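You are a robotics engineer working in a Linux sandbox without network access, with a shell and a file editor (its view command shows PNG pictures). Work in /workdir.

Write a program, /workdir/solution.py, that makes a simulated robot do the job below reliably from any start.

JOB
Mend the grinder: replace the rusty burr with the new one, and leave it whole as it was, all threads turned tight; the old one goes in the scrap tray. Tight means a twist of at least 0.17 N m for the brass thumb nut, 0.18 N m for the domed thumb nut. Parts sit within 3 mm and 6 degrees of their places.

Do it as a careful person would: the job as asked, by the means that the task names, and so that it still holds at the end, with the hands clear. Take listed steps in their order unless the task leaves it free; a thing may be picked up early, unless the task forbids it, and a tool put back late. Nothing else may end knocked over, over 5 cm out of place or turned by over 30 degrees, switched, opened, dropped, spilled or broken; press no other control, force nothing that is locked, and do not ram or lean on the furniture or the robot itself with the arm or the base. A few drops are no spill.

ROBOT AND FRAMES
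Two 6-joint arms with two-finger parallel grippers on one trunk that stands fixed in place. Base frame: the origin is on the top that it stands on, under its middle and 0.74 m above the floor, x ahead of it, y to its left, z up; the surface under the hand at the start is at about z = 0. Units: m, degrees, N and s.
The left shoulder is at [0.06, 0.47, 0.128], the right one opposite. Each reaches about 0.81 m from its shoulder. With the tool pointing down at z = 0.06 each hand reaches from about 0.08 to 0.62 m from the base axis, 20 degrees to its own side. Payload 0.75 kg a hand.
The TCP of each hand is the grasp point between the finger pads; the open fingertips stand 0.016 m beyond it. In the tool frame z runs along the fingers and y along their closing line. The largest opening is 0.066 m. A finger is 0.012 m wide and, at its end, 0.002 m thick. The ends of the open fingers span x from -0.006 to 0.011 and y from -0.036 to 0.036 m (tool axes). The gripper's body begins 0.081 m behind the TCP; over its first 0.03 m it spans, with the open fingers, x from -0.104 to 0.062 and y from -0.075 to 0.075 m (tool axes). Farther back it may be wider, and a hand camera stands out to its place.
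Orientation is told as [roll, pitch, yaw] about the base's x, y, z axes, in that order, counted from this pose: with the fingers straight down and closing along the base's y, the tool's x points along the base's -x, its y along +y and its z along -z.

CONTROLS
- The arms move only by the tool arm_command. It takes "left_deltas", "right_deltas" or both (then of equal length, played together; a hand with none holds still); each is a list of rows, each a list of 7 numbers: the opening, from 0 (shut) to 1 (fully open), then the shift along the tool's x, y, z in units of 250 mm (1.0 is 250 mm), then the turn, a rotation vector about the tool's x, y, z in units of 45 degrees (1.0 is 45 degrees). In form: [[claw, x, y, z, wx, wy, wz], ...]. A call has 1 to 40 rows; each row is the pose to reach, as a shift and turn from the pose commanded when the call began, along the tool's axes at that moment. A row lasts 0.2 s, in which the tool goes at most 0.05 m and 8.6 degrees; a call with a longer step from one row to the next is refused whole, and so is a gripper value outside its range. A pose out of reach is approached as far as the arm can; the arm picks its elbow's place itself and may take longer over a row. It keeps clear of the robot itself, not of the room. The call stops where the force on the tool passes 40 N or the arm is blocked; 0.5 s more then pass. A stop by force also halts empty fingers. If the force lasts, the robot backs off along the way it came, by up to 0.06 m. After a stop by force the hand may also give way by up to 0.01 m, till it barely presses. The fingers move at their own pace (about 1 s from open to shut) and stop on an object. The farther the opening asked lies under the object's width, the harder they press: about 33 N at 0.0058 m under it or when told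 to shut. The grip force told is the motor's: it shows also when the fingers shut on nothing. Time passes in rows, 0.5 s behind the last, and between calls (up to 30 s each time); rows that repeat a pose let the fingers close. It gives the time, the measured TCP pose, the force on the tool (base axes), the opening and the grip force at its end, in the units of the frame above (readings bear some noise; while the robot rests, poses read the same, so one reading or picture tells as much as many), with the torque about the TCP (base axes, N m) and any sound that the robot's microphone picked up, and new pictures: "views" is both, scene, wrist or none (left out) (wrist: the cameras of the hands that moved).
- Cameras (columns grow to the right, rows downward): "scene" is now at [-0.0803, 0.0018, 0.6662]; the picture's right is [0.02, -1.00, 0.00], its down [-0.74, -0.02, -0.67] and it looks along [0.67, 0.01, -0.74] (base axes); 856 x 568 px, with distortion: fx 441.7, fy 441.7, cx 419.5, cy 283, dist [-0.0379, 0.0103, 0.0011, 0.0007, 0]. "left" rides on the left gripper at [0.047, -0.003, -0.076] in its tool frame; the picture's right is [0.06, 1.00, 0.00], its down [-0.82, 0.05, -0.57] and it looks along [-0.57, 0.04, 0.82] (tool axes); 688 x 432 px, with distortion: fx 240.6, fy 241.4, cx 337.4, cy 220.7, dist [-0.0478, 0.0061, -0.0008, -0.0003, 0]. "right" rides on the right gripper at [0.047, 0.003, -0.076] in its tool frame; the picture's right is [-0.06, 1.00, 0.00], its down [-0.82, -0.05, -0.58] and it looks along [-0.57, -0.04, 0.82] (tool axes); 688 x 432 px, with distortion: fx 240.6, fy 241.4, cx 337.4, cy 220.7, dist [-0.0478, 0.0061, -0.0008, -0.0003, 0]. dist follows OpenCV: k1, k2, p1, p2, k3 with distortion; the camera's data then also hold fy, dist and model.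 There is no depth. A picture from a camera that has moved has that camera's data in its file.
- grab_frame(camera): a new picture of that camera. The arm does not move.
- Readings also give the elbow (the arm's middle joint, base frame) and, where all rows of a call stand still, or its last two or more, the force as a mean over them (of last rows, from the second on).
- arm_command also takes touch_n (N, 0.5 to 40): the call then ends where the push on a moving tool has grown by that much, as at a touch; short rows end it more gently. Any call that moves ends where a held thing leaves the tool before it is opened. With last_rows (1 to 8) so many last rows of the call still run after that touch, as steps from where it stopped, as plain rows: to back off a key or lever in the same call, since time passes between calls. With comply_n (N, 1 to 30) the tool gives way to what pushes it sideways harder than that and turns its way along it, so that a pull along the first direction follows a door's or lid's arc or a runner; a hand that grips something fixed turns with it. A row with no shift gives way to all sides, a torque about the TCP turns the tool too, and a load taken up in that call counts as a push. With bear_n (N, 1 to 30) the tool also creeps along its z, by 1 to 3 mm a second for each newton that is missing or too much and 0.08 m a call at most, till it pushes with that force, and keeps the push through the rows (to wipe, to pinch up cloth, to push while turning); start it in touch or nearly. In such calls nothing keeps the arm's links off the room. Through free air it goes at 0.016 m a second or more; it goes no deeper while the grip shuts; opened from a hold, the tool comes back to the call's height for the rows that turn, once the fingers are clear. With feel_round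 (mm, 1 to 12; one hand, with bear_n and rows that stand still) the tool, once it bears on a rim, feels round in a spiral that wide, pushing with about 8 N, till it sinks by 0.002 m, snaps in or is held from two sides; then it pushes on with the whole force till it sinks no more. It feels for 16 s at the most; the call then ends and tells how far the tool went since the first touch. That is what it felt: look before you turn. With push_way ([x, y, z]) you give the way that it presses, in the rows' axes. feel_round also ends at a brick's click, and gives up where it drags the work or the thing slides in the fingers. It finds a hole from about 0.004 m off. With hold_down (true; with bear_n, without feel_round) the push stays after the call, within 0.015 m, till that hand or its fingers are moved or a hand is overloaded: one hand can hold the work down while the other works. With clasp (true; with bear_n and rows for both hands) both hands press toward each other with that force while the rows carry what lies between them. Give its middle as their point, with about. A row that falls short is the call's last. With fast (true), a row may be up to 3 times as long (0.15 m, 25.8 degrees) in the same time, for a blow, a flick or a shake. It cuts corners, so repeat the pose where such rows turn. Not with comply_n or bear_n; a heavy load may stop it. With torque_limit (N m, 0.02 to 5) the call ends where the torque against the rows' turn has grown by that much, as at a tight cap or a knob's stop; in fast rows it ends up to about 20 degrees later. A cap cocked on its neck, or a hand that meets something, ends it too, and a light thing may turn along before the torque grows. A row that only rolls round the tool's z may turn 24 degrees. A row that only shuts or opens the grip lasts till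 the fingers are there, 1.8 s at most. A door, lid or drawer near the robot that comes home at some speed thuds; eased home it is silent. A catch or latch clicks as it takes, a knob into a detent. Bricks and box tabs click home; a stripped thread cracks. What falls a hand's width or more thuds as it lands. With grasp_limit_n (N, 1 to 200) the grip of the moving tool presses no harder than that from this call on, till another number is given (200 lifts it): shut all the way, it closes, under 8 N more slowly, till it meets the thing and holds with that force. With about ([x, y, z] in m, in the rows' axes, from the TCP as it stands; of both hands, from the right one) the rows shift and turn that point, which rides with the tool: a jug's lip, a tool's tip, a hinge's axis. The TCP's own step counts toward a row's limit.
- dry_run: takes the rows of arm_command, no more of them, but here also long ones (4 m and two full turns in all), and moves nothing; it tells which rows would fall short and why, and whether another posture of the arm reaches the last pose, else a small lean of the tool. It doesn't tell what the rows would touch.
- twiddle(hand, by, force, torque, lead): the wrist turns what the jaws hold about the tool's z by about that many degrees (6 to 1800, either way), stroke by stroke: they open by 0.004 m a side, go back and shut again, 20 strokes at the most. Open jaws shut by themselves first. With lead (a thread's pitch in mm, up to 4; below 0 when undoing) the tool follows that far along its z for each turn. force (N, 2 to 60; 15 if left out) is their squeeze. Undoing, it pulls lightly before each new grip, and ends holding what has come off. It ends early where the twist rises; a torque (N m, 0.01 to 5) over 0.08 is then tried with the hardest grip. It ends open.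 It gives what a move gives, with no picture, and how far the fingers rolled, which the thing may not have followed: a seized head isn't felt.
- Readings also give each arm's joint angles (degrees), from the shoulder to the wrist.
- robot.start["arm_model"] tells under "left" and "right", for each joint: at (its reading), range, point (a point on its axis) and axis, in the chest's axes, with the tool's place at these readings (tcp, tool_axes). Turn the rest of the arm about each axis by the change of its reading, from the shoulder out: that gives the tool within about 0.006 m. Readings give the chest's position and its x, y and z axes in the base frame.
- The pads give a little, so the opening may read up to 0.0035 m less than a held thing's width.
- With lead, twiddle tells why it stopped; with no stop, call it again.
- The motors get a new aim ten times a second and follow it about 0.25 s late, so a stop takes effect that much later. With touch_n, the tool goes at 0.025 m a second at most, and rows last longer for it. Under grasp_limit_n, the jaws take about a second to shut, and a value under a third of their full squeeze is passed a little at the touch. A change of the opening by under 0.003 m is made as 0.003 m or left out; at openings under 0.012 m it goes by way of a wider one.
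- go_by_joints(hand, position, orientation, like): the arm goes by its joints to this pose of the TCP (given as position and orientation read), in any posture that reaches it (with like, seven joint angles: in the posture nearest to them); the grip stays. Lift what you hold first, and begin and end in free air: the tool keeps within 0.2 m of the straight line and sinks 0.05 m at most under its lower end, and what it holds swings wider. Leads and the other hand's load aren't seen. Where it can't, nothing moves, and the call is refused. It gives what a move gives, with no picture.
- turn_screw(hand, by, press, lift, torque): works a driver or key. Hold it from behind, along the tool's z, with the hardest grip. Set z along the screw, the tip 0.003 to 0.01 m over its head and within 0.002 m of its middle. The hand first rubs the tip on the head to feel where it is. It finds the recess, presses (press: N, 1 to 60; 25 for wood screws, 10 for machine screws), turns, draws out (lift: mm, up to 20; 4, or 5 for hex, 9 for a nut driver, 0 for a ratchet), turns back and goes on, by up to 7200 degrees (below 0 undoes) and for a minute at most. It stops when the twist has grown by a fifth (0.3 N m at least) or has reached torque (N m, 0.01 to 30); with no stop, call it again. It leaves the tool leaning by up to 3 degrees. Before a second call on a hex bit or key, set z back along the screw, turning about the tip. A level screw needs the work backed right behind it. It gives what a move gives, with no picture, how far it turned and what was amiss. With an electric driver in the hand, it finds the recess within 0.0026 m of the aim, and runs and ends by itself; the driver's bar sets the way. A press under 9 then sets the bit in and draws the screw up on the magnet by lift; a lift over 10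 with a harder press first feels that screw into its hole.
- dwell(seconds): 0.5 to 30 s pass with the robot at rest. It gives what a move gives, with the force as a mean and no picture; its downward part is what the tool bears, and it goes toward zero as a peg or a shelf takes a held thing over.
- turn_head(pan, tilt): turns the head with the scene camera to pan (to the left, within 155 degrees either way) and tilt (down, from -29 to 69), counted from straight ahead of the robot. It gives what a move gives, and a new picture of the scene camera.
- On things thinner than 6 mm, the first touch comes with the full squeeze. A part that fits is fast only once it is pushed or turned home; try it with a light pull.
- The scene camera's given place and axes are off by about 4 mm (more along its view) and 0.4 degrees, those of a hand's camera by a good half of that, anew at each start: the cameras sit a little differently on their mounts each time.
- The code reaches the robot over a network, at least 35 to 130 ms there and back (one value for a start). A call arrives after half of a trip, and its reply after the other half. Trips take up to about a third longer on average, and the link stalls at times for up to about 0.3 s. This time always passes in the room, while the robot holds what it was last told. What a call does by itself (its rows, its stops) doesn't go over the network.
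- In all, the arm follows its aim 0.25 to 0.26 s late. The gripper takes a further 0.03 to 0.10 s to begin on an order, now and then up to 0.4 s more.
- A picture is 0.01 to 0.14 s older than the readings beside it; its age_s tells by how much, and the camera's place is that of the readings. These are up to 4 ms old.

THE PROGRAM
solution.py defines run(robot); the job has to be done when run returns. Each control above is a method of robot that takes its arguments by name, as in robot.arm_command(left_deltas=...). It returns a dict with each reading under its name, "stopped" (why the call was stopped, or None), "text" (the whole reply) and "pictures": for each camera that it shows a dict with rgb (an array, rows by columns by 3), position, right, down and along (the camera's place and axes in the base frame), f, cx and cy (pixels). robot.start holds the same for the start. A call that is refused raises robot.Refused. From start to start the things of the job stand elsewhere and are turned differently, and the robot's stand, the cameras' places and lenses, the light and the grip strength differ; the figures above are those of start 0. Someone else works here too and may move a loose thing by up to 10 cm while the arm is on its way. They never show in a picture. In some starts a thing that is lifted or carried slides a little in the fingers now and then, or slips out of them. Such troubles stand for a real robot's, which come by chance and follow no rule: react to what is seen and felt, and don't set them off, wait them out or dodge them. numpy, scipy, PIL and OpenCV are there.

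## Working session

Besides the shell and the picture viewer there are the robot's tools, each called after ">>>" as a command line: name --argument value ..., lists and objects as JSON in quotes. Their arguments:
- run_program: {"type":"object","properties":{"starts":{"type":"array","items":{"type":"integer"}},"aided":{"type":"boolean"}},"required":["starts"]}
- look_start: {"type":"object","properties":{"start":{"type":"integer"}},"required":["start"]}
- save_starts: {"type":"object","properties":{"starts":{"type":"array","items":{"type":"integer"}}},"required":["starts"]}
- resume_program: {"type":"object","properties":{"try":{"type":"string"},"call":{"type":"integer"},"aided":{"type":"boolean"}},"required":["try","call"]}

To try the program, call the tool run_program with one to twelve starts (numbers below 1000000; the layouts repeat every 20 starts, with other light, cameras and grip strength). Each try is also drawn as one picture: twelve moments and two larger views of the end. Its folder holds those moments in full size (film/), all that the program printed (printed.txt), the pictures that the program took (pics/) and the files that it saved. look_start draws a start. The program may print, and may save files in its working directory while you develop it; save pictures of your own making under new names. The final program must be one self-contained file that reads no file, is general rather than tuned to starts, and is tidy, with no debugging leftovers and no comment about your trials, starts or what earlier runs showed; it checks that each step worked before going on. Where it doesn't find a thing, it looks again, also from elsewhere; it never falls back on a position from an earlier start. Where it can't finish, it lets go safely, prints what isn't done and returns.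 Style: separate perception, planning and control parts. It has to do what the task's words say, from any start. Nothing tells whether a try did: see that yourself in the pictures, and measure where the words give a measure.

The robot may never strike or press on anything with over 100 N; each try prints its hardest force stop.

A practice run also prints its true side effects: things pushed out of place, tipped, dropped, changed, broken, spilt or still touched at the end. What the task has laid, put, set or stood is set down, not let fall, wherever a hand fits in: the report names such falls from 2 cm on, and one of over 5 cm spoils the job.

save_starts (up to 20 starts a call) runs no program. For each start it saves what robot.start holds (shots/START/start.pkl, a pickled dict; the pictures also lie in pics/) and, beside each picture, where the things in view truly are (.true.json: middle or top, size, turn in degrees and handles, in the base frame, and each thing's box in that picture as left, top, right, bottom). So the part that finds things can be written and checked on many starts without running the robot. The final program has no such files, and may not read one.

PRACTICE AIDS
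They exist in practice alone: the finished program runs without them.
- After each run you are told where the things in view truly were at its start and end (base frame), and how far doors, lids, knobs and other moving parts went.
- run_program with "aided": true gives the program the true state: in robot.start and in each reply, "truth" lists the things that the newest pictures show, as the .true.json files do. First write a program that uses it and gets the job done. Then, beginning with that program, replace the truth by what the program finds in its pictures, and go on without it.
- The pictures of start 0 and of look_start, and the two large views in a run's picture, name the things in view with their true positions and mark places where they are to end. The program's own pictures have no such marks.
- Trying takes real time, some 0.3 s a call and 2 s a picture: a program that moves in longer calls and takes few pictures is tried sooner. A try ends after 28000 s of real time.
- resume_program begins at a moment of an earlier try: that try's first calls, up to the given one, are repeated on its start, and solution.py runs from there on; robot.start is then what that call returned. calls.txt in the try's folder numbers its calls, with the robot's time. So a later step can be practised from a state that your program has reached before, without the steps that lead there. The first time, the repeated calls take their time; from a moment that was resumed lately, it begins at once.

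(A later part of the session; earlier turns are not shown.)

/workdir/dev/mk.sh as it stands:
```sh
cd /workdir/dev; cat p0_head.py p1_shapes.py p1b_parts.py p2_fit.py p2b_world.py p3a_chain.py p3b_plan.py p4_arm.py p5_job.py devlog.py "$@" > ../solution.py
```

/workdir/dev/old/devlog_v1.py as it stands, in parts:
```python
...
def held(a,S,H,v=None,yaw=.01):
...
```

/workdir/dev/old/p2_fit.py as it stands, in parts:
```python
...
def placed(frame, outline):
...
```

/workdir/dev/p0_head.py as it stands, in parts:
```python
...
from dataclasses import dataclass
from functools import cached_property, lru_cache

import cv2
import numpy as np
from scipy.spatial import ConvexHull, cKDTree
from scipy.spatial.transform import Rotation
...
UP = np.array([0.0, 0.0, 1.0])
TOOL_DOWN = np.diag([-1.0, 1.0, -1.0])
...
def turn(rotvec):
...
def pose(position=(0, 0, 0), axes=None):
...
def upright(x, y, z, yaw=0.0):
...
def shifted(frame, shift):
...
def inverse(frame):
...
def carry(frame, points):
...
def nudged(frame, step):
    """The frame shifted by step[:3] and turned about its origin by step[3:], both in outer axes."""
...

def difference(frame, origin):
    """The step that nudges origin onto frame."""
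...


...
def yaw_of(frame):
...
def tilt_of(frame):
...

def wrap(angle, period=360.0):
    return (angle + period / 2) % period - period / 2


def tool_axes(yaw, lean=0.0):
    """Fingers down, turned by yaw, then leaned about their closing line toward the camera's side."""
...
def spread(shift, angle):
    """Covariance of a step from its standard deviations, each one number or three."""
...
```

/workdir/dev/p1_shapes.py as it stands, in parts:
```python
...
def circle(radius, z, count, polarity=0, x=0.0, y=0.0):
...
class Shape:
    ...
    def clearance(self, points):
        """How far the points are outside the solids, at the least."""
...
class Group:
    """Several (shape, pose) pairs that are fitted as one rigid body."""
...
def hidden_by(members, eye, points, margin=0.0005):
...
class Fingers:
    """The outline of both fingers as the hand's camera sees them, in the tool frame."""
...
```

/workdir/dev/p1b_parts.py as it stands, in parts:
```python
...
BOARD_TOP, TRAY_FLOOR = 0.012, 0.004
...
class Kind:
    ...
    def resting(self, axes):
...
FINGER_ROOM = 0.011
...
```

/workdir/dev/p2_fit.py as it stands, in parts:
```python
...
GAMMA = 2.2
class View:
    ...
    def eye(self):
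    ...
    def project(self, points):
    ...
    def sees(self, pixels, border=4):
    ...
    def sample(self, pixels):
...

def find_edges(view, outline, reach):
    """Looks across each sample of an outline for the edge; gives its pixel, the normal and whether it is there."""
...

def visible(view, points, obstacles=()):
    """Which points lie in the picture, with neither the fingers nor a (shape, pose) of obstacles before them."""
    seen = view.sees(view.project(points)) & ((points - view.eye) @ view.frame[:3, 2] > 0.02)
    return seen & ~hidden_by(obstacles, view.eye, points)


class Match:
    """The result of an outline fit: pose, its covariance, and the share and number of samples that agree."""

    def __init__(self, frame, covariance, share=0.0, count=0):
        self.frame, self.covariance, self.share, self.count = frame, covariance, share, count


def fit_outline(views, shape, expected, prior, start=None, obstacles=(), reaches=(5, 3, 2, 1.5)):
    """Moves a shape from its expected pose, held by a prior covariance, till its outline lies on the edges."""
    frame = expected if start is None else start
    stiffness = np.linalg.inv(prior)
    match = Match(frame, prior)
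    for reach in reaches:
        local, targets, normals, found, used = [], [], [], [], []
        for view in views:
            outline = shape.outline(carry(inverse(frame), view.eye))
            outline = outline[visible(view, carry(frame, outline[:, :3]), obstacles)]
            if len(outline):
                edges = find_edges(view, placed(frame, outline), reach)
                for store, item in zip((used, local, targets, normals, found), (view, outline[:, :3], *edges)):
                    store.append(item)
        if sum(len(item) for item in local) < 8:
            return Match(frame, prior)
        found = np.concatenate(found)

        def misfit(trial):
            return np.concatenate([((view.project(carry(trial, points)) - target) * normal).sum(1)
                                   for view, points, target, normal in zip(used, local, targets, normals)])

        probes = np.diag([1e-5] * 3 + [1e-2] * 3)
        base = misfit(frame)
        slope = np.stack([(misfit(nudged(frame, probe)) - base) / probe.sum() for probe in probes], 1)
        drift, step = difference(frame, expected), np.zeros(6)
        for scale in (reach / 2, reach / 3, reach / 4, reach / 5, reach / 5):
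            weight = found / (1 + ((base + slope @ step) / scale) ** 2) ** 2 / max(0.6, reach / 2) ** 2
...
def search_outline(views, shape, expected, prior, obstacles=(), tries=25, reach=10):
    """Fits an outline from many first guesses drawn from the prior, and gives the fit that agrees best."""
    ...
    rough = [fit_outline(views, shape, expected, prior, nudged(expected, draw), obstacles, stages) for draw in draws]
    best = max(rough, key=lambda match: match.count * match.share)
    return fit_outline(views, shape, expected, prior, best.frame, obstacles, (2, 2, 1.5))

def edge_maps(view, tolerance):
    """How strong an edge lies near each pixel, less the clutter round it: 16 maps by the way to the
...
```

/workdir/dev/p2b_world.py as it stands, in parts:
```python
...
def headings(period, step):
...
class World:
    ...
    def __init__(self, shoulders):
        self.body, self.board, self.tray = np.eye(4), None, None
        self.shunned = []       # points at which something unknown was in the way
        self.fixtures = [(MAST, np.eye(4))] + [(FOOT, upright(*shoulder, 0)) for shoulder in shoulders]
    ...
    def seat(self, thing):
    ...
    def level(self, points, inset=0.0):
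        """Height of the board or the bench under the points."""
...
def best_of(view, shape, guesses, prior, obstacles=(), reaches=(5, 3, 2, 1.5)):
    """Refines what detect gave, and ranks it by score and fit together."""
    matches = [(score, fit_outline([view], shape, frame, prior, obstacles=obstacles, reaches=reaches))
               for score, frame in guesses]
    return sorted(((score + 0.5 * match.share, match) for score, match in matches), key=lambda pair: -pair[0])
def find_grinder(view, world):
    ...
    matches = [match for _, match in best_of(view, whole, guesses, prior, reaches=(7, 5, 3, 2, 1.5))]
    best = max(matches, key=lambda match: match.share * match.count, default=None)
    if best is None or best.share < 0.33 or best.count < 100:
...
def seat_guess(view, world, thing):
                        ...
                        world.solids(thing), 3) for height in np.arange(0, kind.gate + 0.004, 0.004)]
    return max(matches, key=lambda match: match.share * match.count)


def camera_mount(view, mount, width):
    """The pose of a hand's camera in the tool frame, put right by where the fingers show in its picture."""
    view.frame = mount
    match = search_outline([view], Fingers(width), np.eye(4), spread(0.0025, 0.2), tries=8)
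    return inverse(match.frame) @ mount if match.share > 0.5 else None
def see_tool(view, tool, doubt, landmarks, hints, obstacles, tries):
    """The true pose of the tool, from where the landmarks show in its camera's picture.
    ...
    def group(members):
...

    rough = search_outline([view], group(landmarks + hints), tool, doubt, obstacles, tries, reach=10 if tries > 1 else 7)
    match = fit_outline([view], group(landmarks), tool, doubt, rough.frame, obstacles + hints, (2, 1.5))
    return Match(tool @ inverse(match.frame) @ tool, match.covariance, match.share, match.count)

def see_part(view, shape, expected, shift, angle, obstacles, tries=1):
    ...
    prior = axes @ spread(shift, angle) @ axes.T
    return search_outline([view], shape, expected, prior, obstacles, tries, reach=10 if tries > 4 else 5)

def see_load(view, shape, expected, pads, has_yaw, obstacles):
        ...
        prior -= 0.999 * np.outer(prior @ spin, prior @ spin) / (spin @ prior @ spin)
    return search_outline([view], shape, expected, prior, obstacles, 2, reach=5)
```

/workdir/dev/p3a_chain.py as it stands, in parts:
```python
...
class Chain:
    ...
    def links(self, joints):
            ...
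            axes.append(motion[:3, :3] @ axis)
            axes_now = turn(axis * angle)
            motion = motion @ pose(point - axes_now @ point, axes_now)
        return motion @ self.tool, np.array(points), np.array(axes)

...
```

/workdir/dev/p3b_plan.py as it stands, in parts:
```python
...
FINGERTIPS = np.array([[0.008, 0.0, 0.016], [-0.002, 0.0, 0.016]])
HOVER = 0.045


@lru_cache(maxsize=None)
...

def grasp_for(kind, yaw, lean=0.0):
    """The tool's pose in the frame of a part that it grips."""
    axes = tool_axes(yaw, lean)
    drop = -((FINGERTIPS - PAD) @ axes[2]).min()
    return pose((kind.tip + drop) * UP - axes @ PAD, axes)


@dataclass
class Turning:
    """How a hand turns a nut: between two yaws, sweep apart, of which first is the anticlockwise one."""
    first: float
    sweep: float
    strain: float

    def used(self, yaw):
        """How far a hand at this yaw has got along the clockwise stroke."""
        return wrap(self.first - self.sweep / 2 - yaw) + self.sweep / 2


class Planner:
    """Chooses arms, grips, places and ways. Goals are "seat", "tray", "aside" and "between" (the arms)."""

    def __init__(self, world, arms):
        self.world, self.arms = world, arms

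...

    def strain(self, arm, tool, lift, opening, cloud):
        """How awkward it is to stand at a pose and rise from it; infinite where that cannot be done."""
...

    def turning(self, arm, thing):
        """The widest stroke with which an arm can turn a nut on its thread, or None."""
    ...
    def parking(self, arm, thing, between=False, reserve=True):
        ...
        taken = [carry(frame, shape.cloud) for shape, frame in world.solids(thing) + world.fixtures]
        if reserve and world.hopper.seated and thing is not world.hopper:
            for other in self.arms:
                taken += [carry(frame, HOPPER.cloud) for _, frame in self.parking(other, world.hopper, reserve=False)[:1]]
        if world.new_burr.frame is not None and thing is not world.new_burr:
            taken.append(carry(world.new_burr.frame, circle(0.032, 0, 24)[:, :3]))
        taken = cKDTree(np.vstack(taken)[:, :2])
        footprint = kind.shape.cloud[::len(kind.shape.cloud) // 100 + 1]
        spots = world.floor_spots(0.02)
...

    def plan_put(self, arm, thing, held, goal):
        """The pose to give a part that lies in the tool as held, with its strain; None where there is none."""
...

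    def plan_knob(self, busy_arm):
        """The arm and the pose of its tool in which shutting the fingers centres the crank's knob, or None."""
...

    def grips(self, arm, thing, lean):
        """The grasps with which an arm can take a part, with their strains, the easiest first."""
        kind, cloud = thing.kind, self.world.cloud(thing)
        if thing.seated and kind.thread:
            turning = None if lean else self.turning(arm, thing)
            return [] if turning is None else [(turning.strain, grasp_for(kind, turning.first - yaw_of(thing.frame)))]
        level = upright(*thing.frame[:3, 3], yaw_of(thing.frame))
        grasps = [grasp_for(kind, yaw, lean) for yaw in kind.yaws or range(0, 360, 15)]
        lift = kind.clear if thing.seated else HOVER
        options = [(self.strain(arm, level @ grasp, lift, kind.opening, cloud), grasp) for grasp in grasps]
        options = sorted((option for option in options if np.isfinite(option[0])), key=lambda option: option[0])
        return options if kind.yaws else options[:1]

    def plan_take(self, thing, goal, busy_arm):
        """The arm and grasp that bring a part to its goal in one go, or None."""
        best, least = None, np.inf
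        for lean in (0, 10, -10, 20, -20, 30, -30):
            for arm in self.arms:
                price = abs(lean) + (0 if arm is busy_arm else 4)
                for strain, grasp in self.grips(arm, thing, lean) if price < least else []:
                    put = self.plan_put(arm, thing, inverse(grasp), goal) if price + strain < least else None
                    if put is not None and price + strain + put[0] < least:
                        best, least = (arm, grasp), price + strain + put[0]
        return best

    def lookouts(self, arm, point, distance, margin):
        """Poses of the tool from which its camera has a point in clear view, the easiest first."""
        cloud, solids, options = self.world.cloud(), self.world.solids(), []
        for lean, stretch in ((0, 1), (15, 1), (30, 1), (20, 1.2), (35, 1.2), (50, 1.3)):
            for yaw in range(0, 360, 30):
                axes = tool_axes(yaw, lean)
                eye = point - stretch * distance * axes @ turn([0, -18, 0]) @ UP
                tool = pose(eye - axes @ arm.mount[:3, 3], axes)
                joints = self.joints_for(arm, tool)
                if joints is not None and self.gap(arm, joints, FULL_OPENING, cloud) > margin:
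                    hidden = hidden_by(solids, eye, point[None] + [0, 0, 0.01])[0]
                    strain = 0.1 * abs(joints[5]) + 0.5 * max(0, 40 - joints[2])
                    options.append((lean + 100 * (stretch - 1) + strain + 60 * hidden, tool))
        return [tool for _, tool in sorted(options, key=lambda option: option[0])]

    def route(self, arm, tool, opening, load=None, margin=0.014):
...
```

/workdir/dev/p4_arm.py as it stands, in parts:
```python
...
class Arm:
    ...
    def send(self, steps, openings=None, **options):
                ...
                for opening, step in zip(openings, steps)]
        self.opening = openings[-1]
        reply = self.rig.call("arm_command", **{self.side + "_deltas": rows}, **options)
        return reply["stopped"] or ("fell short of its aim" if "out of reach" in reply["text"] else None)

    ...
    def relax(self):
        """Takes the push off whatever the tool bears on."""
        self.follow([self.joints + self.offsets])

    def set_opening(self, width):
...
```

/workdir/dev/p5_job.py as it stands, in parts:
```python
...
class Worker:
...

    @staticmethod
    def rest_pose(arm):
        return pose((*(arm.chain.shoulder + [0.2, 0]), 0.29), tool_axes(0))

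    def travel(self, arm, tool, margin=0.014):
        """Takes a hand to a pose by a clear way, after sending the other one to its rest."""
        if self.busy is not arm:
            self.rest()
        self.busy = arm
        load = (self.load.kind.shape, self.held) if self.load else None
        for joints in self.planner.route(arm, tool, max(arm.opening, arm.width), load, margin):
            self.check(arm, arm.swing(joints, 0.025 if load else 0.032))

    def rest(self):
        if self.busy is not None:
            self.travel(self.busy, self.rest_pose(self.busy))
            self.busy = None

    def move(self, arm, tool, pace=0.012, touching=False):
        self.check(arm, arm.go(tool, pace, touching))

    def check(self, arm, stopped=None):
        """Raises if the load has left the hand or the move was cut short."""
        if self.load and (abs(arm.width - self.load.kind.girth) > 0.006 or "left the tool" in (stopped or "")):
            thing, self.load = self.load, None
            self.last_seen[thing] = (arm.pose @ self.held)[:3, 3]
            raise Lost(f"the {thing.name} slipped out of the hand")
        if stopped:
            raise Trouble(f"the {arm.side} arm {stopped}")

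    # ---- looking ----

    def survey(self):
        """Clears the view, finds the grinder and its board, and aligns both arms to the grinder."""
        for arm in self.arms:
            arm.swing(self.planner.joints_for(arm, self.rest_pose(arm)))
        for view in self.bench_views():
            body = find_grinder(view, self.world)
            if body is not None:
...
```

View /workdir/pics/z.png

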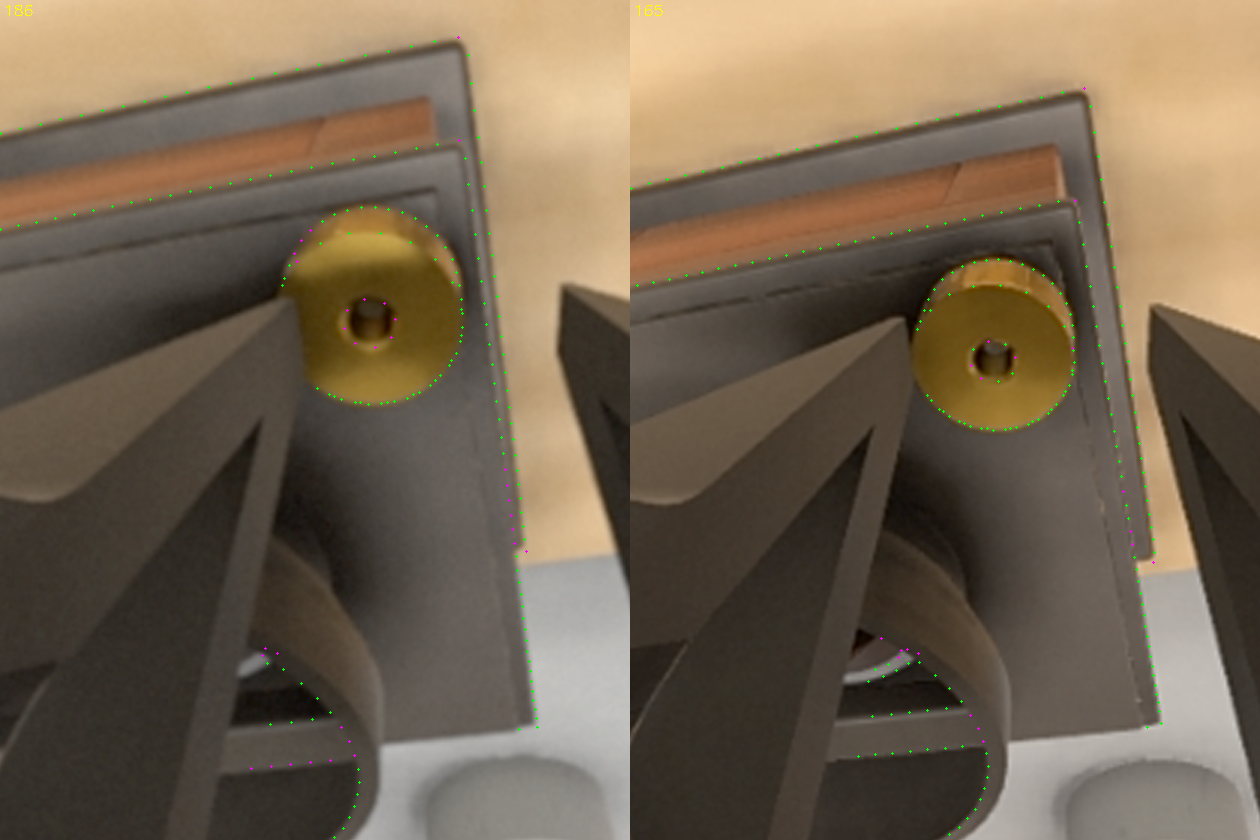

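```bash
cd /workdir/dev; python3 - <<'E'
def sub(f,a,b):
    s=open(f).read(); assert s.count(a)==1,(f,a,s.count(a)); open(f,'w').write(s.replace(a,b))
f='p2b_world.py'
sub(f,'''    rough = search_outline([view], group(landmarks + hints), tool, doubt, obstacles, tries, reach=10 if tries > 1 else 7)
    match = fit_outline([view], group(landmarks), tool, doubt, rough.frame, obstacles + hints, (2, 1.5))
''','''    whole = group(landmarks + hints)
    best = search_outline([view], whole, tool, doubt, obstacles, tries, reach=10 if tries > 1 else 7)
    if best.share < (0.9 if tries > 1 else 0.7):
        # The edges of the grinder's top and base may have been mixed up: swing the one level over the other.
        swings = [pivot((*view.eye[:2], z), axis * angle) for z in (BOARD_TOP, BOARD_TOP + 0.085)
                  for axis in np.eye(3)[:2] for angle in (-3, -1.5, 1.5, 3)]
        best = max([best] + [fit_outline([view], whole, tool, doubt, swing @ best.frame, obstacles, (3, 2, 1.5))
                             for swing in swings], key=Match.worth)
    match = fit_outline([view], group(landmarks), tool, doubt, best.frame, obstacles + hints, (2, 1.5))
''')
sub(f,'return max(matches, key=lambda match: match.share * match.count)\n\n\ndef camera','return max(matches, key=Match.worth)\n\n\ndef camera')
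sub(f,'best = max(matches, key=lambda match: match.share * match.count, default=None)','best = max(matches, key=Match.worth, default=None)')
f='p2_fit.py'
sub(f,'''share, count


def fit_outline''','''share, count

    def worth(self):
        return self.share * self.count


def fit_outline''')
sub(f,'best = max(rough, key=lambda match: match.count * match.share)','best = max(rough, key=Match.worth)')
sub('p0_head.py','''def difference(''','''def pivot(point, rotvec):
    """The motion that turns about a point."""
    axes = turn(rotvec)
    return pose(point - axes @ point, axes)


def difference(''')
sub('p3a_chain.py','''            axes_now = turn(axis * angle)
            motion = motion @ pose(point - axes_now @ point, axes_now)
''','''            motion = motion @ pivot(point, axis * angle)
''')
E
cat > t27.py <<'E'
from t24 import *
data=[d for d in build() if d['id'] not in((5,552),)]
for n,nut in ((1,False),(8,False),(8,True)):
    print(n,nut,end=' '); test(data,lambda *a:see_tool(*a,n),nut)
E
python3 t27.py
```

```text
1 False n 130 med 0.31 p90 2.63 >1.3: 21  0.13s [((3, 130), (2.2), (0.56)), ((3, 130), (6.7), (0.55)), ((3, 159), (1.5), (0.67)), ((3, 159), (1.5), (0.63)), ((3, 195), (2.5), (0.38)), ((3, 457), (1.3), (0.3)), ((4, 175), (4.1), (0.45)), ((5, 199), (4.3), (0.66)), ((9, 109), (4.1), (0.59)), ((9, 186), (2.8), (0.75)), ((9, 186), (2.9), (0.78)), ((9, 187), (2.6), (0.7)), ((9, 187), (2.5), (0.73)), ((10, 111), (6.1), (0.64)), ((10, 470), (2.9), (0.34)), ((12, 154), (6
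8 False n 130 med 0.28 p90 0.57 >1.3: 8  0.49s [((3, 159), (1.5), (0.67)), ((3, 159), (1.5), (0.64)), ((9, 186), (2.8), (0.74)), ((9, 186), (2.9), (0.77)), ((9, 187), (2.6), (0.71)), ((9, 187), (2.5), (0.74)), ((14, 165), (3.2), (0.64)), ((14, 166), (1.5), (0.67))]
8 True n 130 med 0.30 p90 0.56 >1.3: 3  0.62s [((3, 159), (1.5), (0.59)), ((3, 159), (1.5), (0.55)), ((9, 187), (2.6), (0.7))]
```

```bash
cd /workdir/dev; cat > t27.py <<'E'
from t24 import *
def mk(angles,reaches,levels,asis,thr=.9):
  def see(view, tool, doubt, landmarks, hints, obstacles, tries):
    def group(members): return Group([(shape, inverse(tool) @ frame) for shape, frame in members])
    whole = group(landmarks + hints)
    best = search_outline([view], whole, tool, doubt, obstacles, tries, reach=10 if tries > 1 else 7)
    if best.share < thr:
        st = [pivot((*view.eye[:2], z), axis * angle)@best.frame for z in levels for axis in np.eye(3)[:2] for angle in angles]+([tool] if asis else [])
        best = max([best] + [fit_outline([view], whole, tool, doubt, s, obstacles, reaches) for s in st], key=Match.worth)
    match = fit_outline([view], group(landmarks), tool, doubt, best.frame, obstacles + hints, (1.5, 1.5))
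    return Match(tool @ inverse(match.frame) @ tool, match.covariance, match.share, match.count)
  return see
data=[d for d in build() if d['id'] not in((5,552),)]
for a,r,l in (((-3,-2,-1,1,2,3),(2,1.5,1.5),(.012,.097)),((-3,-2,-1,1,2,3),(2,1.5,1.5),(.012,)),((-3,-2,-1,1,2,3),(1.5,1.5),(.012,)),((-3,-1.5,1.5,3),(2,1.5,1.5),(.012,))):
  for n,nut in ((8,False),):
    print(a,r,l,n,nut,end=' '); test(data,lambda *x:mk(a,r,l,1)(*x,n),nut)
E
python3 t27.py
```

```text
(-3, -2, -1, 1, 2, 3) (2, 1.5, 1.5) (0.012, 0.097) 8 False n 130 med 0.26 p90 0.58 >1.3: 8  0.52s [((3, 159), (1.5), (0.68)), ((3, 159), (1.5), (0.67)), ((9, 186), (2.9), (0.77)), ((9, 187), (2.9), (0.77)), ((9, 187), (2.5), (0.74)), ((14, 165), (3.2), (0.64)), ((14, 166), (5.4), (0.6)), ((14, 166), (2.0), (0.57))]
(-3, -2, -1, 1, 2, 3) (2, 1.5, 1.5) (0.012,) 8 False n 130 med 0.27 p90 0.64 >1.3: 8  0.40s [((3, 159), (1.5), (0.68)), ((3, 159), (1.5), (0.67)), ((9, 186), (2.9), (0.77)), ((9, 187), (2.9), (0.77)), ((9, 187), (2.5), (0.73)), ((14, 165), (3.2), (0.64)), ((14, 166), (5.4), (0.6)), ((14, 166), (2.0), (0.57))]
(-3, -2, -1, 1, 2, 3) (1.5, 1.5) (0.012,) 8 False n 130 med 0.27 p90 0.65 >1.3: 7  0.36s [((3, 159), (1.5), (0.68)), ((3, 159), (1.5), (0.67)), ((9, 186), (2.9), (0.77)), ((9, 187), (2.6), (0.7)), ((9, 187), (2.5), (0.73)), ((14, 165), (3.2), (0.64)), ((14, 166), (1.5), (0.66))]
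(-3, -1.5, 1.5, 3) (2, 1.5, 1.5) (0.012,) 8 False n 130 med 0.28 p90 0.58 >1.3: 8  0.39s [((3, 159), (1.5), (0.68)), ((3, 159), (1.5), (0.67)), ((9, 186), (2.9), (0.77)), ((9, 187), (2.6), (0.71)), ((14, 165), (1.8), (0.56)), ((14, 165), (3.2), (0.64)), ((14, 166), (5.4), (0.6)), ((14, 166), (1.5), (0.66))]
```

```bash
cd /workdir/dev; cp p2_fit.py old16/p2_fit_b.py; python3 - <<'E'
s=open('p2_fit.py').read()
a=s.index('def find_edges'); b=s.index('def edge_maps')
s=s[:a]+'''def visible(view, points, obstacles=()):
    """Which points lie in the picture, with neither the fingers nor a (shape, pose) of obstacles before them."""
    seen = view.sees(view.project(points)) & ((points - view.eye) @ view.frame[:3, 2] > 0.02)
    return seen & ~hidden_by(obstacles, view.eye, points)


def outline_in(view, shape, frame, obstacles):
    outline = placed(frame, shape.outline(carry(inverse(frame), view.eye)))
    return outline[visible(view, outline[:, :3], obstacles)]


class Scan:
    """What a picture shows across the samples of an outline, up to reach pixels to either side.

    slope tells how far each sample moves across for a step of the shape about its origin.
    """

    FAINT = 5

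    def __init__(self, view, outline, origin, reach):
        points, tangents, polarity = outline[:, :3], outline[:, 3:6], outline[:, 6]
        pixels = view.project(points)
        motion = np.stack([view.project(points + probe) - pixels for probe in 1e-5 * np.eye(3)], 2) / 1e-5
        along = (motion @ tangents[..., None])[..., 0]
        along /= np.linalg.norm(along, axis=1)[:, None] + 1e-12
        normal = np.c_[-along[:, 1], along[:, 0]]
        slope = (normal[:, None] @ motion)[:, 0]
        self.slope = np.c_[slope, np.radians(np.cross(points - origin, slope))]
        self.reach, self.pitch = reach, 0.25 if reach <= 3 else 0.5
        span = int(round(1 / self.pitch))
        offsets = np.arange(-reach - 1.5, reach + 1.5 + self.pitch / 2, self.pitch)
        across = pixels[:, None] + offsets[None, :, None] * normal[:, None]
        profile = np.abs(sum(view.sample(across + side * along[:, None]) for side in (-1, 0, 1))) / 3
        change, light = (values[:, span:] - values[:, :-span] for values in (profile, profile ** GAMMA))
        self.offsets = (offsets[span:] + offsets[:-span]) / 2
        self.strength = np.where(change.sum(2) * polarity[:, None] < 0, 0, np.linalg.norm(change, axis=2))
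        self.light = np.linalg.norm(light, axis=2) * (self.strength > 0)

    def strongest(self):
        """The offset of the strongest edge at each sample, and whether there is one."""
        offsets, reach = self.offsets, self.reach
        best = np.argmax(self.strength * (1 - 0.3 * np.abs(offsets) / reach) * (np.abs(offsets) < reach + 0.6), 1)
        light = self.light * (np.abs(offsets - offsets[best][:, None]) < 1.9)
        weight = np.clip(light - 0.6 * light.max(1, keepdims=True), 0, None)
        offset = (weight * offsets).sum(1) / (weight.sum(1) + 1e-9)
        return offset, (self.strength[np.arange(len(best)), best] > self.FAINT) & (np.abs(offset) < reach)

    @cached_property
    def _nearest(self):
        peaks = (self.strength > self.FAINT) & (self.strength >= maximum_filter1d(self.strength, 5, axis=1))
        edges = np.where(peaks, self.offsets, 1e3)
        return np.take_along_axis(edges, np.abs(edges[:, None] - self.offsets[:, None]).argmin(2), 1)

    def nearest(self, offsets):
        """The edges, however faint, that lie nearest to rows of offsets."""
        index = np.clip(np.round((offsets - self.offsets[0]) / self.pitch), 0, len(self.offsets) - 1).astype(int)
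        return self._nearest[np.arange(len(self.slope)), index]


class Match:
    """The result of an outline fit: pose, its covariance, and the share and number of samples that agree."""

    def __init__(self, frame, covariance, share=0.0, count=0):
        self.frame, self.covariance, self.share, self.count = frame, covariance, share, count

    def worth(self):
        return self.share * self.count


@dataclass
class Fit:
    """Moves a shape from its expected pose, held by a prior covariance, till its outline lies on edges."""
    view: View
    shape: Shape
    expected: np.ndarray
    prior: np.ndarray
    obstacles: list = ()

    def scan(self, frame, reach):
        outline = outline_in(self.view, self.shape, frame, self.obstacles)
        return Scan(self.view, outline, frame[:3, 3], reach) if len(outline) >= 8 else None

    def refine(self, frame, reaches):
        """Draws the outline from a first guess onto the strongest edges within ever shorter reaches."""
        stiffness = np.linalg.inv(self.prior)
        for reach in reaches:
            scan = self.scan(frame, reach)
            if scan is None:
                return Match(frame, self.prior)
            slope, (edges, found) = scan.slope, scan.strongest()
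            drift, step = difference(frame, self.expected), np.zeros(6)
            for scale in (reach / 2, reach / 3, reach / 4, reach / 5, reach / 5):
                weight = found / (1 + ((slope @ step - edges) / scale) ** 2) ** 2 / max(0.6, reach / 2) ** 2
                information = slope.T @ (slope * weight[:, None]) + stiffness
                step = np.linalg.solve(information, slope.T @ (weight * edges) - stiffness @ drift)
            frame = nudged(frame, step)
        agree = found & (np.abs(slope @ step - edges) < 0.7)
        return Match(frame, np.linalg.inv(information), agree.mean(), int(agree.sum()))

    def rivals(self, frame, tries=300, keep=3):
        """Poses near a fit that suit more edges, faint ones too: a strong edge may have lured the outline."""
        scan = self.scan(frame, 10)
        if scan is None:
            return []
        slope, stiffness, drift = scan.slope, np.linalg.inv(self.prior), difference(frame, self.expected)
        squares = (slope[:, :, None] * slope[:, None]).reshape(-1, 36)
        scatter = np.linalg.inv(0.4 * squares.mean(0).reshape(6, 6) + stiffness / 4)
        steps = np.random.default_rng(0).multivariate_normal(np.zeros(6), scatter, tries)
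        for scale in (3, 3, 2, 2, 1.5, 1.5, 1, 1):
            edges = scan.nearest(steps @ slope.T)
            weight = 1 / (1 + ((steps @ slope.T - edges) / scale) ** 2) ** 2 / (0.6 * scale) ** 2
            steps = np.linalg.solve((weight @ squares).reshape(-1, 6, 6) + stiffness,
                                    ((weight * edges) @ slope - stiffness @ drift)[..., None])[..., 0]
        offsets = steps @ slope.T
        scores, best = np.exp(-(offsets - scan.nearest(offsets)) ** 2).sum(1), []
        while len(best) < keep and scores.max() > 0:
            best.append(np.argmax(scores))
            scores[np.abs(offsets - offsets[best[-1]]).max(1) < 2] = 0
        return [nudged(frame, steps[index]) for index in best]

    def search(self, tries, reach=10):
        """Fits from many first guesses drawn from the prior, and gives the fit that agrees best."""
        draws = np.random.default_rng(0).multivariate_normal(np.zeros(6), self.prior, tries)
        draws[0] = 0
        stages = [stage for stage in (10, 10, 7, 5, 3, 2) if stage <= reach]
        best = max((self.refine(nudged(self.expected, draw), stages) for draw in draws), key=Match.worth)
        best = self.refine(best.frame, (2, 1.5))
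        for _ in range(2):
            rivals = self.rivals(best.frame) if best.share < 0.88 else []
            rival = max((self.refine(frame, (1.5, 1.5)) for frame in rivals), key=Match.worth, default=best)
            if rival.worth() < 1.05 * best.worth():
                break
            best = rival
        return best


'''+s[b:]
open('p2_fit.py','w').write(s)
def sub(f,a,b):
    s=open(f).read(); assert s.count(a)==1,(f,a,s.count(a)); open(f,'w').write(s.replace(a,b))
sub('p0_head.py','from scipy.spatial import','from scipy.ndimage import maximum_filter1d\nfrom scipy.spatial import')
f='p2b_world.py'
sub(f,'''(score, fit_outline([view], shape, frame, prior, obstacles=obstacles, reaches=reaches))
               for score, frame in guesses]''','''(score, Fit(view, shape, frame, prior, obstacles).refine(frame, reaches)) for score, frame in guesses]''')
sub(f,'search_outline([view], Fingers(width), np.eye(4), spread(0.0025, 0.2), tries=8)','Fit(view, Fingers(width), np.eye(4), spread(0.0025, 0.2)).search(8)')
s=open(f).read(); a=s.index('    whole = group(landmarks + hints)'); b=s.index('    return Match(tool @ inverse(match.frame)')
s=s[:a]+'''    rough = Fit(view, group(landmarks + hints), tool, doubt, obstacles).search(tries, 10 if tries > 1 else 7)
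    match = Fit(view, group(landmarks), tool, doubt, obstacles + hints).refine(rough.frame, (1.5, 1.5))
'''+s[b:]; open(f,'w').write(s)
sub(f,'search_outline([view], shape, expected, prior, obstacles, tries, reach=10 if tries > 4 else 5)','Fit(view, shape, expected, prior, obstacles).search(tries, 10 if tries > 4 else 5)')
sub(f,'search_outline([view], shape, expected, prior, obstacles, 2, reach=5)','Fit(view, shape, expected, prior, obstacles).search(2, 5)')
E
cat > t27.py <<'E'
from t24 import *
data=[d for d in build() if d['id'] not in((5,552),)]
for n,nut in ((1,False),(3,False),(8,False),(8,True)):
    print(n,nut,end=' '); test(data,lambda *a:see_tool(*a,n),nut)
E
python3 t27.py
```

```text
1 False n 130 med 0.27 p90 0.62 >1.3: 7  0.11s [((3, 159), (1.4), (0.68)), ((3, 484), (4.0), (0.32)), ((4, 227), (2.5), (0.31)), ((5, 199), (4.3), (0.66)), ((9, 187), (2.6), (0.7)), ((10, 111), (6.1), (0.64)), ((14, 166), (2.5), (0.7))]
3 False n 130 med 0.27 p90 0.56 >1.3: 5  0.17s [((3, 159), (1.4), (0.68)), ((3, 159), (1.5), (0.67)), ((9, 187), (2.6), (0.7)), ((14, 165), (3.2), (0.64)), ((14, 166), (1.4), (0.66))]
8 False n 130 med 0.27 p90 0.54 >1.3: 5  0.34s [((3, 159), (1.4), (0.68)), ((3, 159), (1.5), (0.67)), ((9, 187), (2.6), (0.7)), ((14, 165), (3.2), (0.64)), ((14, 166), (1.4), (0.67))]
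8 True n 130 med 0.30 p90 0.51 >1.3: 0  0.45s []
```

```bash
cd /workdir/dev; cat > t28.py <<'E'
from t24 import *
import dv,inspect
data=[d for d in build() if d['id'] not in((5,552),)]
src=open('p2_fit.py').read(); src=src[src.index('@dataclass\nclass Fit'):src.index('def edge_maps')]
for rep in ([('0.4 * squares','0.2 * squares')],[('tries=300, keep=3','tries=800, keep=4')],[('stiffness / 4)','stiffness / 9)')],[('(3, 3, 2, 2, 1.5, 1.5, 1, 1)','(2, 2, 1.5, 1.5, 1, 1)')],[('(0.6 * scale) ** 2','0.6 ** 2')],[('(0.6 * scale) ** 2','0.6 ** 2'),('0.4 * squares','0.25 * squares'),('tries=300, keep=3','tries=500, keep=3')]):
    s=src
    for a,b in rep: assert a in s; s=s.replace(a,b)
    exec(s,dv.__dict__); print([b for a,b in rep],end=' '); test(data,lambda *a:see_tool(*a,1),False)
E
python3 t28.py | cut -c1-330
```

```text
['0.2 * squares'] n 130 med 0.27 p90 0.58 >1.3: 5  0.10s [((3, 159), (1.4), (0.68)), ((3, 159), (1.5), (0.67)), ((4, 227), (2.5), (0.31)), ((9, 187), (2.6), (0.7)), ((14, 166), (2.5), (0.7))]
['tries=800, keep=4'] n 130 med 0.27 p90 0.58 >1.3: 5  0.12s [((3, 159), (1.4), (0.68)), ((3, 484), (4.0), (0.32)), ((5, 199), (4.3), (0.66)), ((9, 187), (2.6), (0.7)), ((14, 166), (2.5), (0.7))]
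['stiffness / 9)'] n 130 med 0.28 p90 0.65 >1.3: 10  0.10s [((3, 159), (1.4), (0.68)), ((3, 484), (4.0), (0.32)), ((4, 227), (2.5), (0.31)), ((5, 199), (4.3), (0.66)), ((9, 187), (2.6), (0.7)), ((10, 111), (6.1), (0.64)), ((12, 154), (6.5), (0.53)), ((14, 165), (2.0), (0.68)), ((14, 166), (2.5), (0.7)), ((15, 216), (3.7), (0.4))
['(2, 2, 1.5, 1.5, 1, 1)'] n 130 med 0.27 p90 0.86 >1.3: 11  0.09s [((3, 159), (1.4), (0.68)), ((3, 159), (1.5), (0.67)), ((3, 484), (4.0), (0.32)), ((4, 227), (2.4), (0.31)), ((5, 199), (1.3), (0.67)), ((9, 187), (2.6), (0.7)), ((10, 111), (6.1), (0.64)), ((12, 154), (6.5), (0.53)), ((14, 165), (2.0), (0.68)), ((14, 166), (2.5)
['0.6 ** 2'] n 130 med 0.27 p90 0.65 >1.3: 8  0.09s [((3, 159), (1.4), (0.68)), ((3, 159), (1.5), (0.67)), ((4, 227), (2.5), (0.31)), ((5, 199), (4.3), (0.66)), ((9, 187), (2.6), (0.7)), ((10, 111), (6.1), (0.64)), ((14, 166), (2.5), (0.7)), ((15, 216), (3.7), (0.4))]
['0.6 ** 2', '0.25 * squares', 'tries=500, keep=3'] n 130 med 0.27 p90 0.53 >1.3: 4  0.10s [((3, 159), (1.4), (0.68)), ((3, 159), (1.5), (0.67)), ((9, 187), (2.6), (0.7)), ((14, 166), (2.5), (0.7))]
```

```bash
cd /workdir/dev; python3 - <<'E'
def sub(f,a,b):
    s=open(f).read(); assert s.count(a)==1,(f,a,s.count(a)); open(f,'w').write(s.replace(a,b))
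def cut(f,a,b,new):
    s=open(f).read(); i=s.index(a); j=s.index(b,i); open(f,'w').write(s[:i]+new+s[j:])
f='p2_fit.py'
sub(f,'/ (0.6 * scale) ** 2','/ 0.6 ** 2'); sub(f,'0.4 * squares','0.22 * squares'); sub(f,'tries=300, keep=3','tries=600, keep=4')

f='p3b_plan.py'
cut(f,'def grasp_for','@dataclass\nclass Turning','''def grasp_for(kind, yaw, lean=0.0):
    """The tool's pose in the frame of an upright part that it grips."""
    axes = tool_axes(yaw, lean)
    drop = -((FINGERTIPS - PAD) @ axes[2]).min()
    return pose((kind.tip + drop) * UP - axes @ PAD, axes)


def grip_frame(thing):
    """The frame from which grasps are counted: a part that stands about upright is gripped as if it stood level."""
    return thing.frame if tilt_of(thing.frame) > 13 else levelled(thing.frame)


@dataclass
class Grasp:
    """Which arm grips a part, the tool's pose in the part's frame, and the part's width there."""
    arm: object
    frame: np.ndarray
    girth: float

    def tool(self, thing):
        return grip_frame(thing) @ self.frame


''')
sub(f,'HOVER = 0.045\n','HOVER = 0.045\nSTEEP_LEANS = (48, -38, 38, -28, 25, -15, 0)\n')
cut(f,'    def strain(','    def turning(','''    def strain(self, arm, tool, lift, opening, cloud, load=None):
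        """How awkward it is to stand at a pose and rise from it; infinite where that cannot be done."""
        tips = carry(tool, FINGERTIPS)
        tool = shifted(tool, max(0.002 if load else 0.0, (self.world.level(tips) + 0.002 - tips[:, 2]).max()) * UP)
        low = self.joints_for(arm, tool)
        high = None if low is None else self.joints_for(arm, shifted(tool, lift * UP))
        if high is None or any(self.gap(arm, joints, opening, cloud, load) < 0.0005 for joints in (low, (low + high) / 2)):
            return np.inf
        beside = carry(inverse(tool), cloud[cloud[:, 2] > tool[2, 3] - 0.012])
        crowding = max(0.0, 0.015 - hand_shape(round(opening + 0.02, 3)).clearance(beside).min())
        return 0.05 * abs(low[5]) + 0.1 * abs(low[3]) + max(0.0, 40 - high[2]) + 1000 * crowding

''')
sub(f,'''        if world.new_burr.frame is not None and thing is not world.new_burr:
            taken.append(carry(world.new_burr.frame, circle(0.032, 0, 24)[:, :3]))
''','''        if world.new_burr.frame is not None and thing is not world.new_burr:
            taken.append(carry(world.new_burr.frame, circle(0.032, 0, 24)[:, :3]))
        taken += [carry(frame, shape.cloud) for shape, frame in world.shunned]
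''')
sub(f,'if reserve and world.hopper.seated and thing is not world.hopper:','if reserve and world.hopper.seated and thing is not world.hopper:')
cut(f,'    def plan_put(','    def plan_knob(','''    @staticmethod
    def ways_to_stand(kind, held, place):
        """Poses for a part on a place, with their prices: upright, or as near to that as the hand can lean."""
        if tilt_of(TOOL_DOWN @ held[:3, :3]) < 36:
            return [(0, place)] if kind.yaws else [(0, place @ heading) for heading in headings(360, 15)]
        leans = sorted(STEEP_LEANS, key=lambda lean: tilt_of(tool_axes(0, lean) @ held[:3, :3]))[:2]
        middle = np.r_[carry(place, kind.shape.middle)[:2], place[2, 3]]
        rests = [kind.resting(tool_axes(yaw, lean) @ held[:3, :3]) for lean in leans for yaw in range(0, 360, 30)]
        return [(3 * tilt_of(rest), shifted(rest, middle)) for rest in rests]

    def plan_put(self, arm, thing, held, goal):
        """The pose to give a part that lies in the tool as held, with its strain; None where there is none."""
        kind, world, cloud = thing.kind, self.world, self.world.cloud(thing)
        if goal == "seat" and tilt_of(TOOL_DOWN @ held[:3, :3]) > (6 if kind.thread else 36):
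            return None
        if goal == "seat" and kind.thread:
            turning = self.turning(arm, thing)
            if turning is None:
                return None
            return turning.strain, pose(world.seat(thing)[:3, 3], tool_axes(turning.first) @ held[:3, :3])
        if goal == "seat":
            places, lift, load = [(0, world.seat(thing))], kind.clear, None
        elif goal == "tray":
            places, lift, load = [(0, upright(*world.tray[:2, 3], TRAY_FLOOR))], HOVER, None
        else:
            places, lift, load = self.parking(arm, thing, goal == "between")[:100], HOVER, (kind.shape, held)
        options = [(price + extra, frame) for price, place in places
                   for extra, frame in self.ways_to_stand(kind, held, place)]
        best = None
        for price, frame in sorted(options, key=lambda option: option[0]):
            if best is not None and best[0] < price + 2:
                break
            strain = price + self.strain(arm, frame @ inverse(held), lift, kind.opening, cloud, load)
            if strain < (np.inf if best is None else best[0]):
                best = strain, frame
        return best

''')
cut(f,'    def grips(','    def lookouts(','''    def grips(self, arm, thing, lean):
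        """The grasps with which an arm can take a standing part, with their strains, the easiest first."""
        kind, cloud = thing.kind, self.world.cloud(thing)
        if thing.seated and kind.thread:
            turning = None if lean else self.turning(arm, thing)
            if turning is None:
                return []
            return [(turning.strain, Grasp(arm, grasp_for(kind, turning.first - yaw_of(thing.frame)), kind.girth))]
        grasps = [Grasp(arm, grasp_for(kind, yaw, lean), kind.girth) for yaw in kind.yaws or range(0, 360, 15)]
        lift = kind.clear if thing.seated else HOVER
        options = [(self.strain(arm, grasp.tool(thing), lift, kind.opening, cloud), grasp) for grasp in grasps]
        options = sorted((option for option in options if np.isfinite(option[0])), key=lambda option: option[0])
        return options if kind.yaws else options[:1]

    def plan_take(self, thing, goal, busy_arm):
        """The grasp that brings a standing part to its goal in one go, or None."""
        best, least = None, np.inf
        for lean in (0, 10, -10, 20, -20, 30, -30):
            for arm in self.arms:
                price = abs(lean) + (0 if arm is busy_arm else 4)
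                for strain, grasp in self.grips(arm, thing, lean) if price < least else []:
                    put = self.plan_put(arm, thing, inverse(grasp.frame), goal) if price + strain < least else None
                    if put is not None and price + strain + put[0] < least:
                        best, least = grasp, price + strain + put[0]
        return best

    def plan_righting(self, thing):
        """The grasp of a fallen part from which it can be set down most nearly upright, or None."""
        cloud, axis, options = self.world.cloud(), thing.frame[:3, 2], []
        heading = np.degrees(np.arctan2(axis[1], axis[0]))
        yaws = heading + np.arange(0, 360, 30 if tilt_of(thing.frame) > 155 else 180)
        for (point, girth), arm, yaw, lean in product(thing.kind.handles, self.arms, yaws, STEEP_LEANS):
            axes = tool_axes(yaw, lean)
            tool = pose(carry(thing.frame, point) - axes @ PAD, axes)
            grasp = Grasp(arm, inverse(thing.frame) @ tool, girth)
            strain = self.strain(arm, tool, HOVER, girth + FINGER_ROOM, cloud)
            if np.isfinite(strain):
                options.append((strain + 3 * tilt_of(TOOL_DOWN @ grasp.frame[:3, :3].T), grasp))
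        for _, grasp in sorted(options, key=lambda option: option[0])[:6]:
            if self.plan_put(grasp.arm, thing, inverse(grasp.frame), "aside") is not None:
                return grasp
        return None

''')
sub('p0_head.py','from functools import cached_property, lru_cache\n','from functools import cached_property, lru_cache\nfrom itertools import product\n')
sub('p0_head.py','def wrap(','''def levelled(frame):
    return upright(*frame[:3, 3], yaw_of(frame))


def wrap(''')
sub('p2b_world.py','self.shunned = []       # points at which something unknown was in the way','self.shunned = []       # (shape, pose) pairs that could not be set down because something was in the way')

f='p4_arm.py'
sub(f,'''        self.opening = openings[-1]
        reply = self.rig.call("arm_command", **{self.side + "_deltas": rows}, **options)
''','''        self.opening, before = openings[-1], self.joints
        reply = self.rig.call("arm_command", **{self.side + "_deltas": rows}, **options)
        self.lead = np.zeros(6) if reply["stopped"] else self.lead + np.r_[(before - self.joints)[:5], 0]
''')
sub(f,'''        self.follow([self.joints + self.offsets])
''','''        if (np.abs(self.lead) > 0.3 * self.slack()).any():
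            self.follow([self.joints + self.offsets])
''')
sub(f,'"""Takes the push off whatever the tool bears on."""','"""Takes the lead off the joints, so that the tool neither creeps nor pushes on what it touches."""')
E
```

```text
(no output)
```

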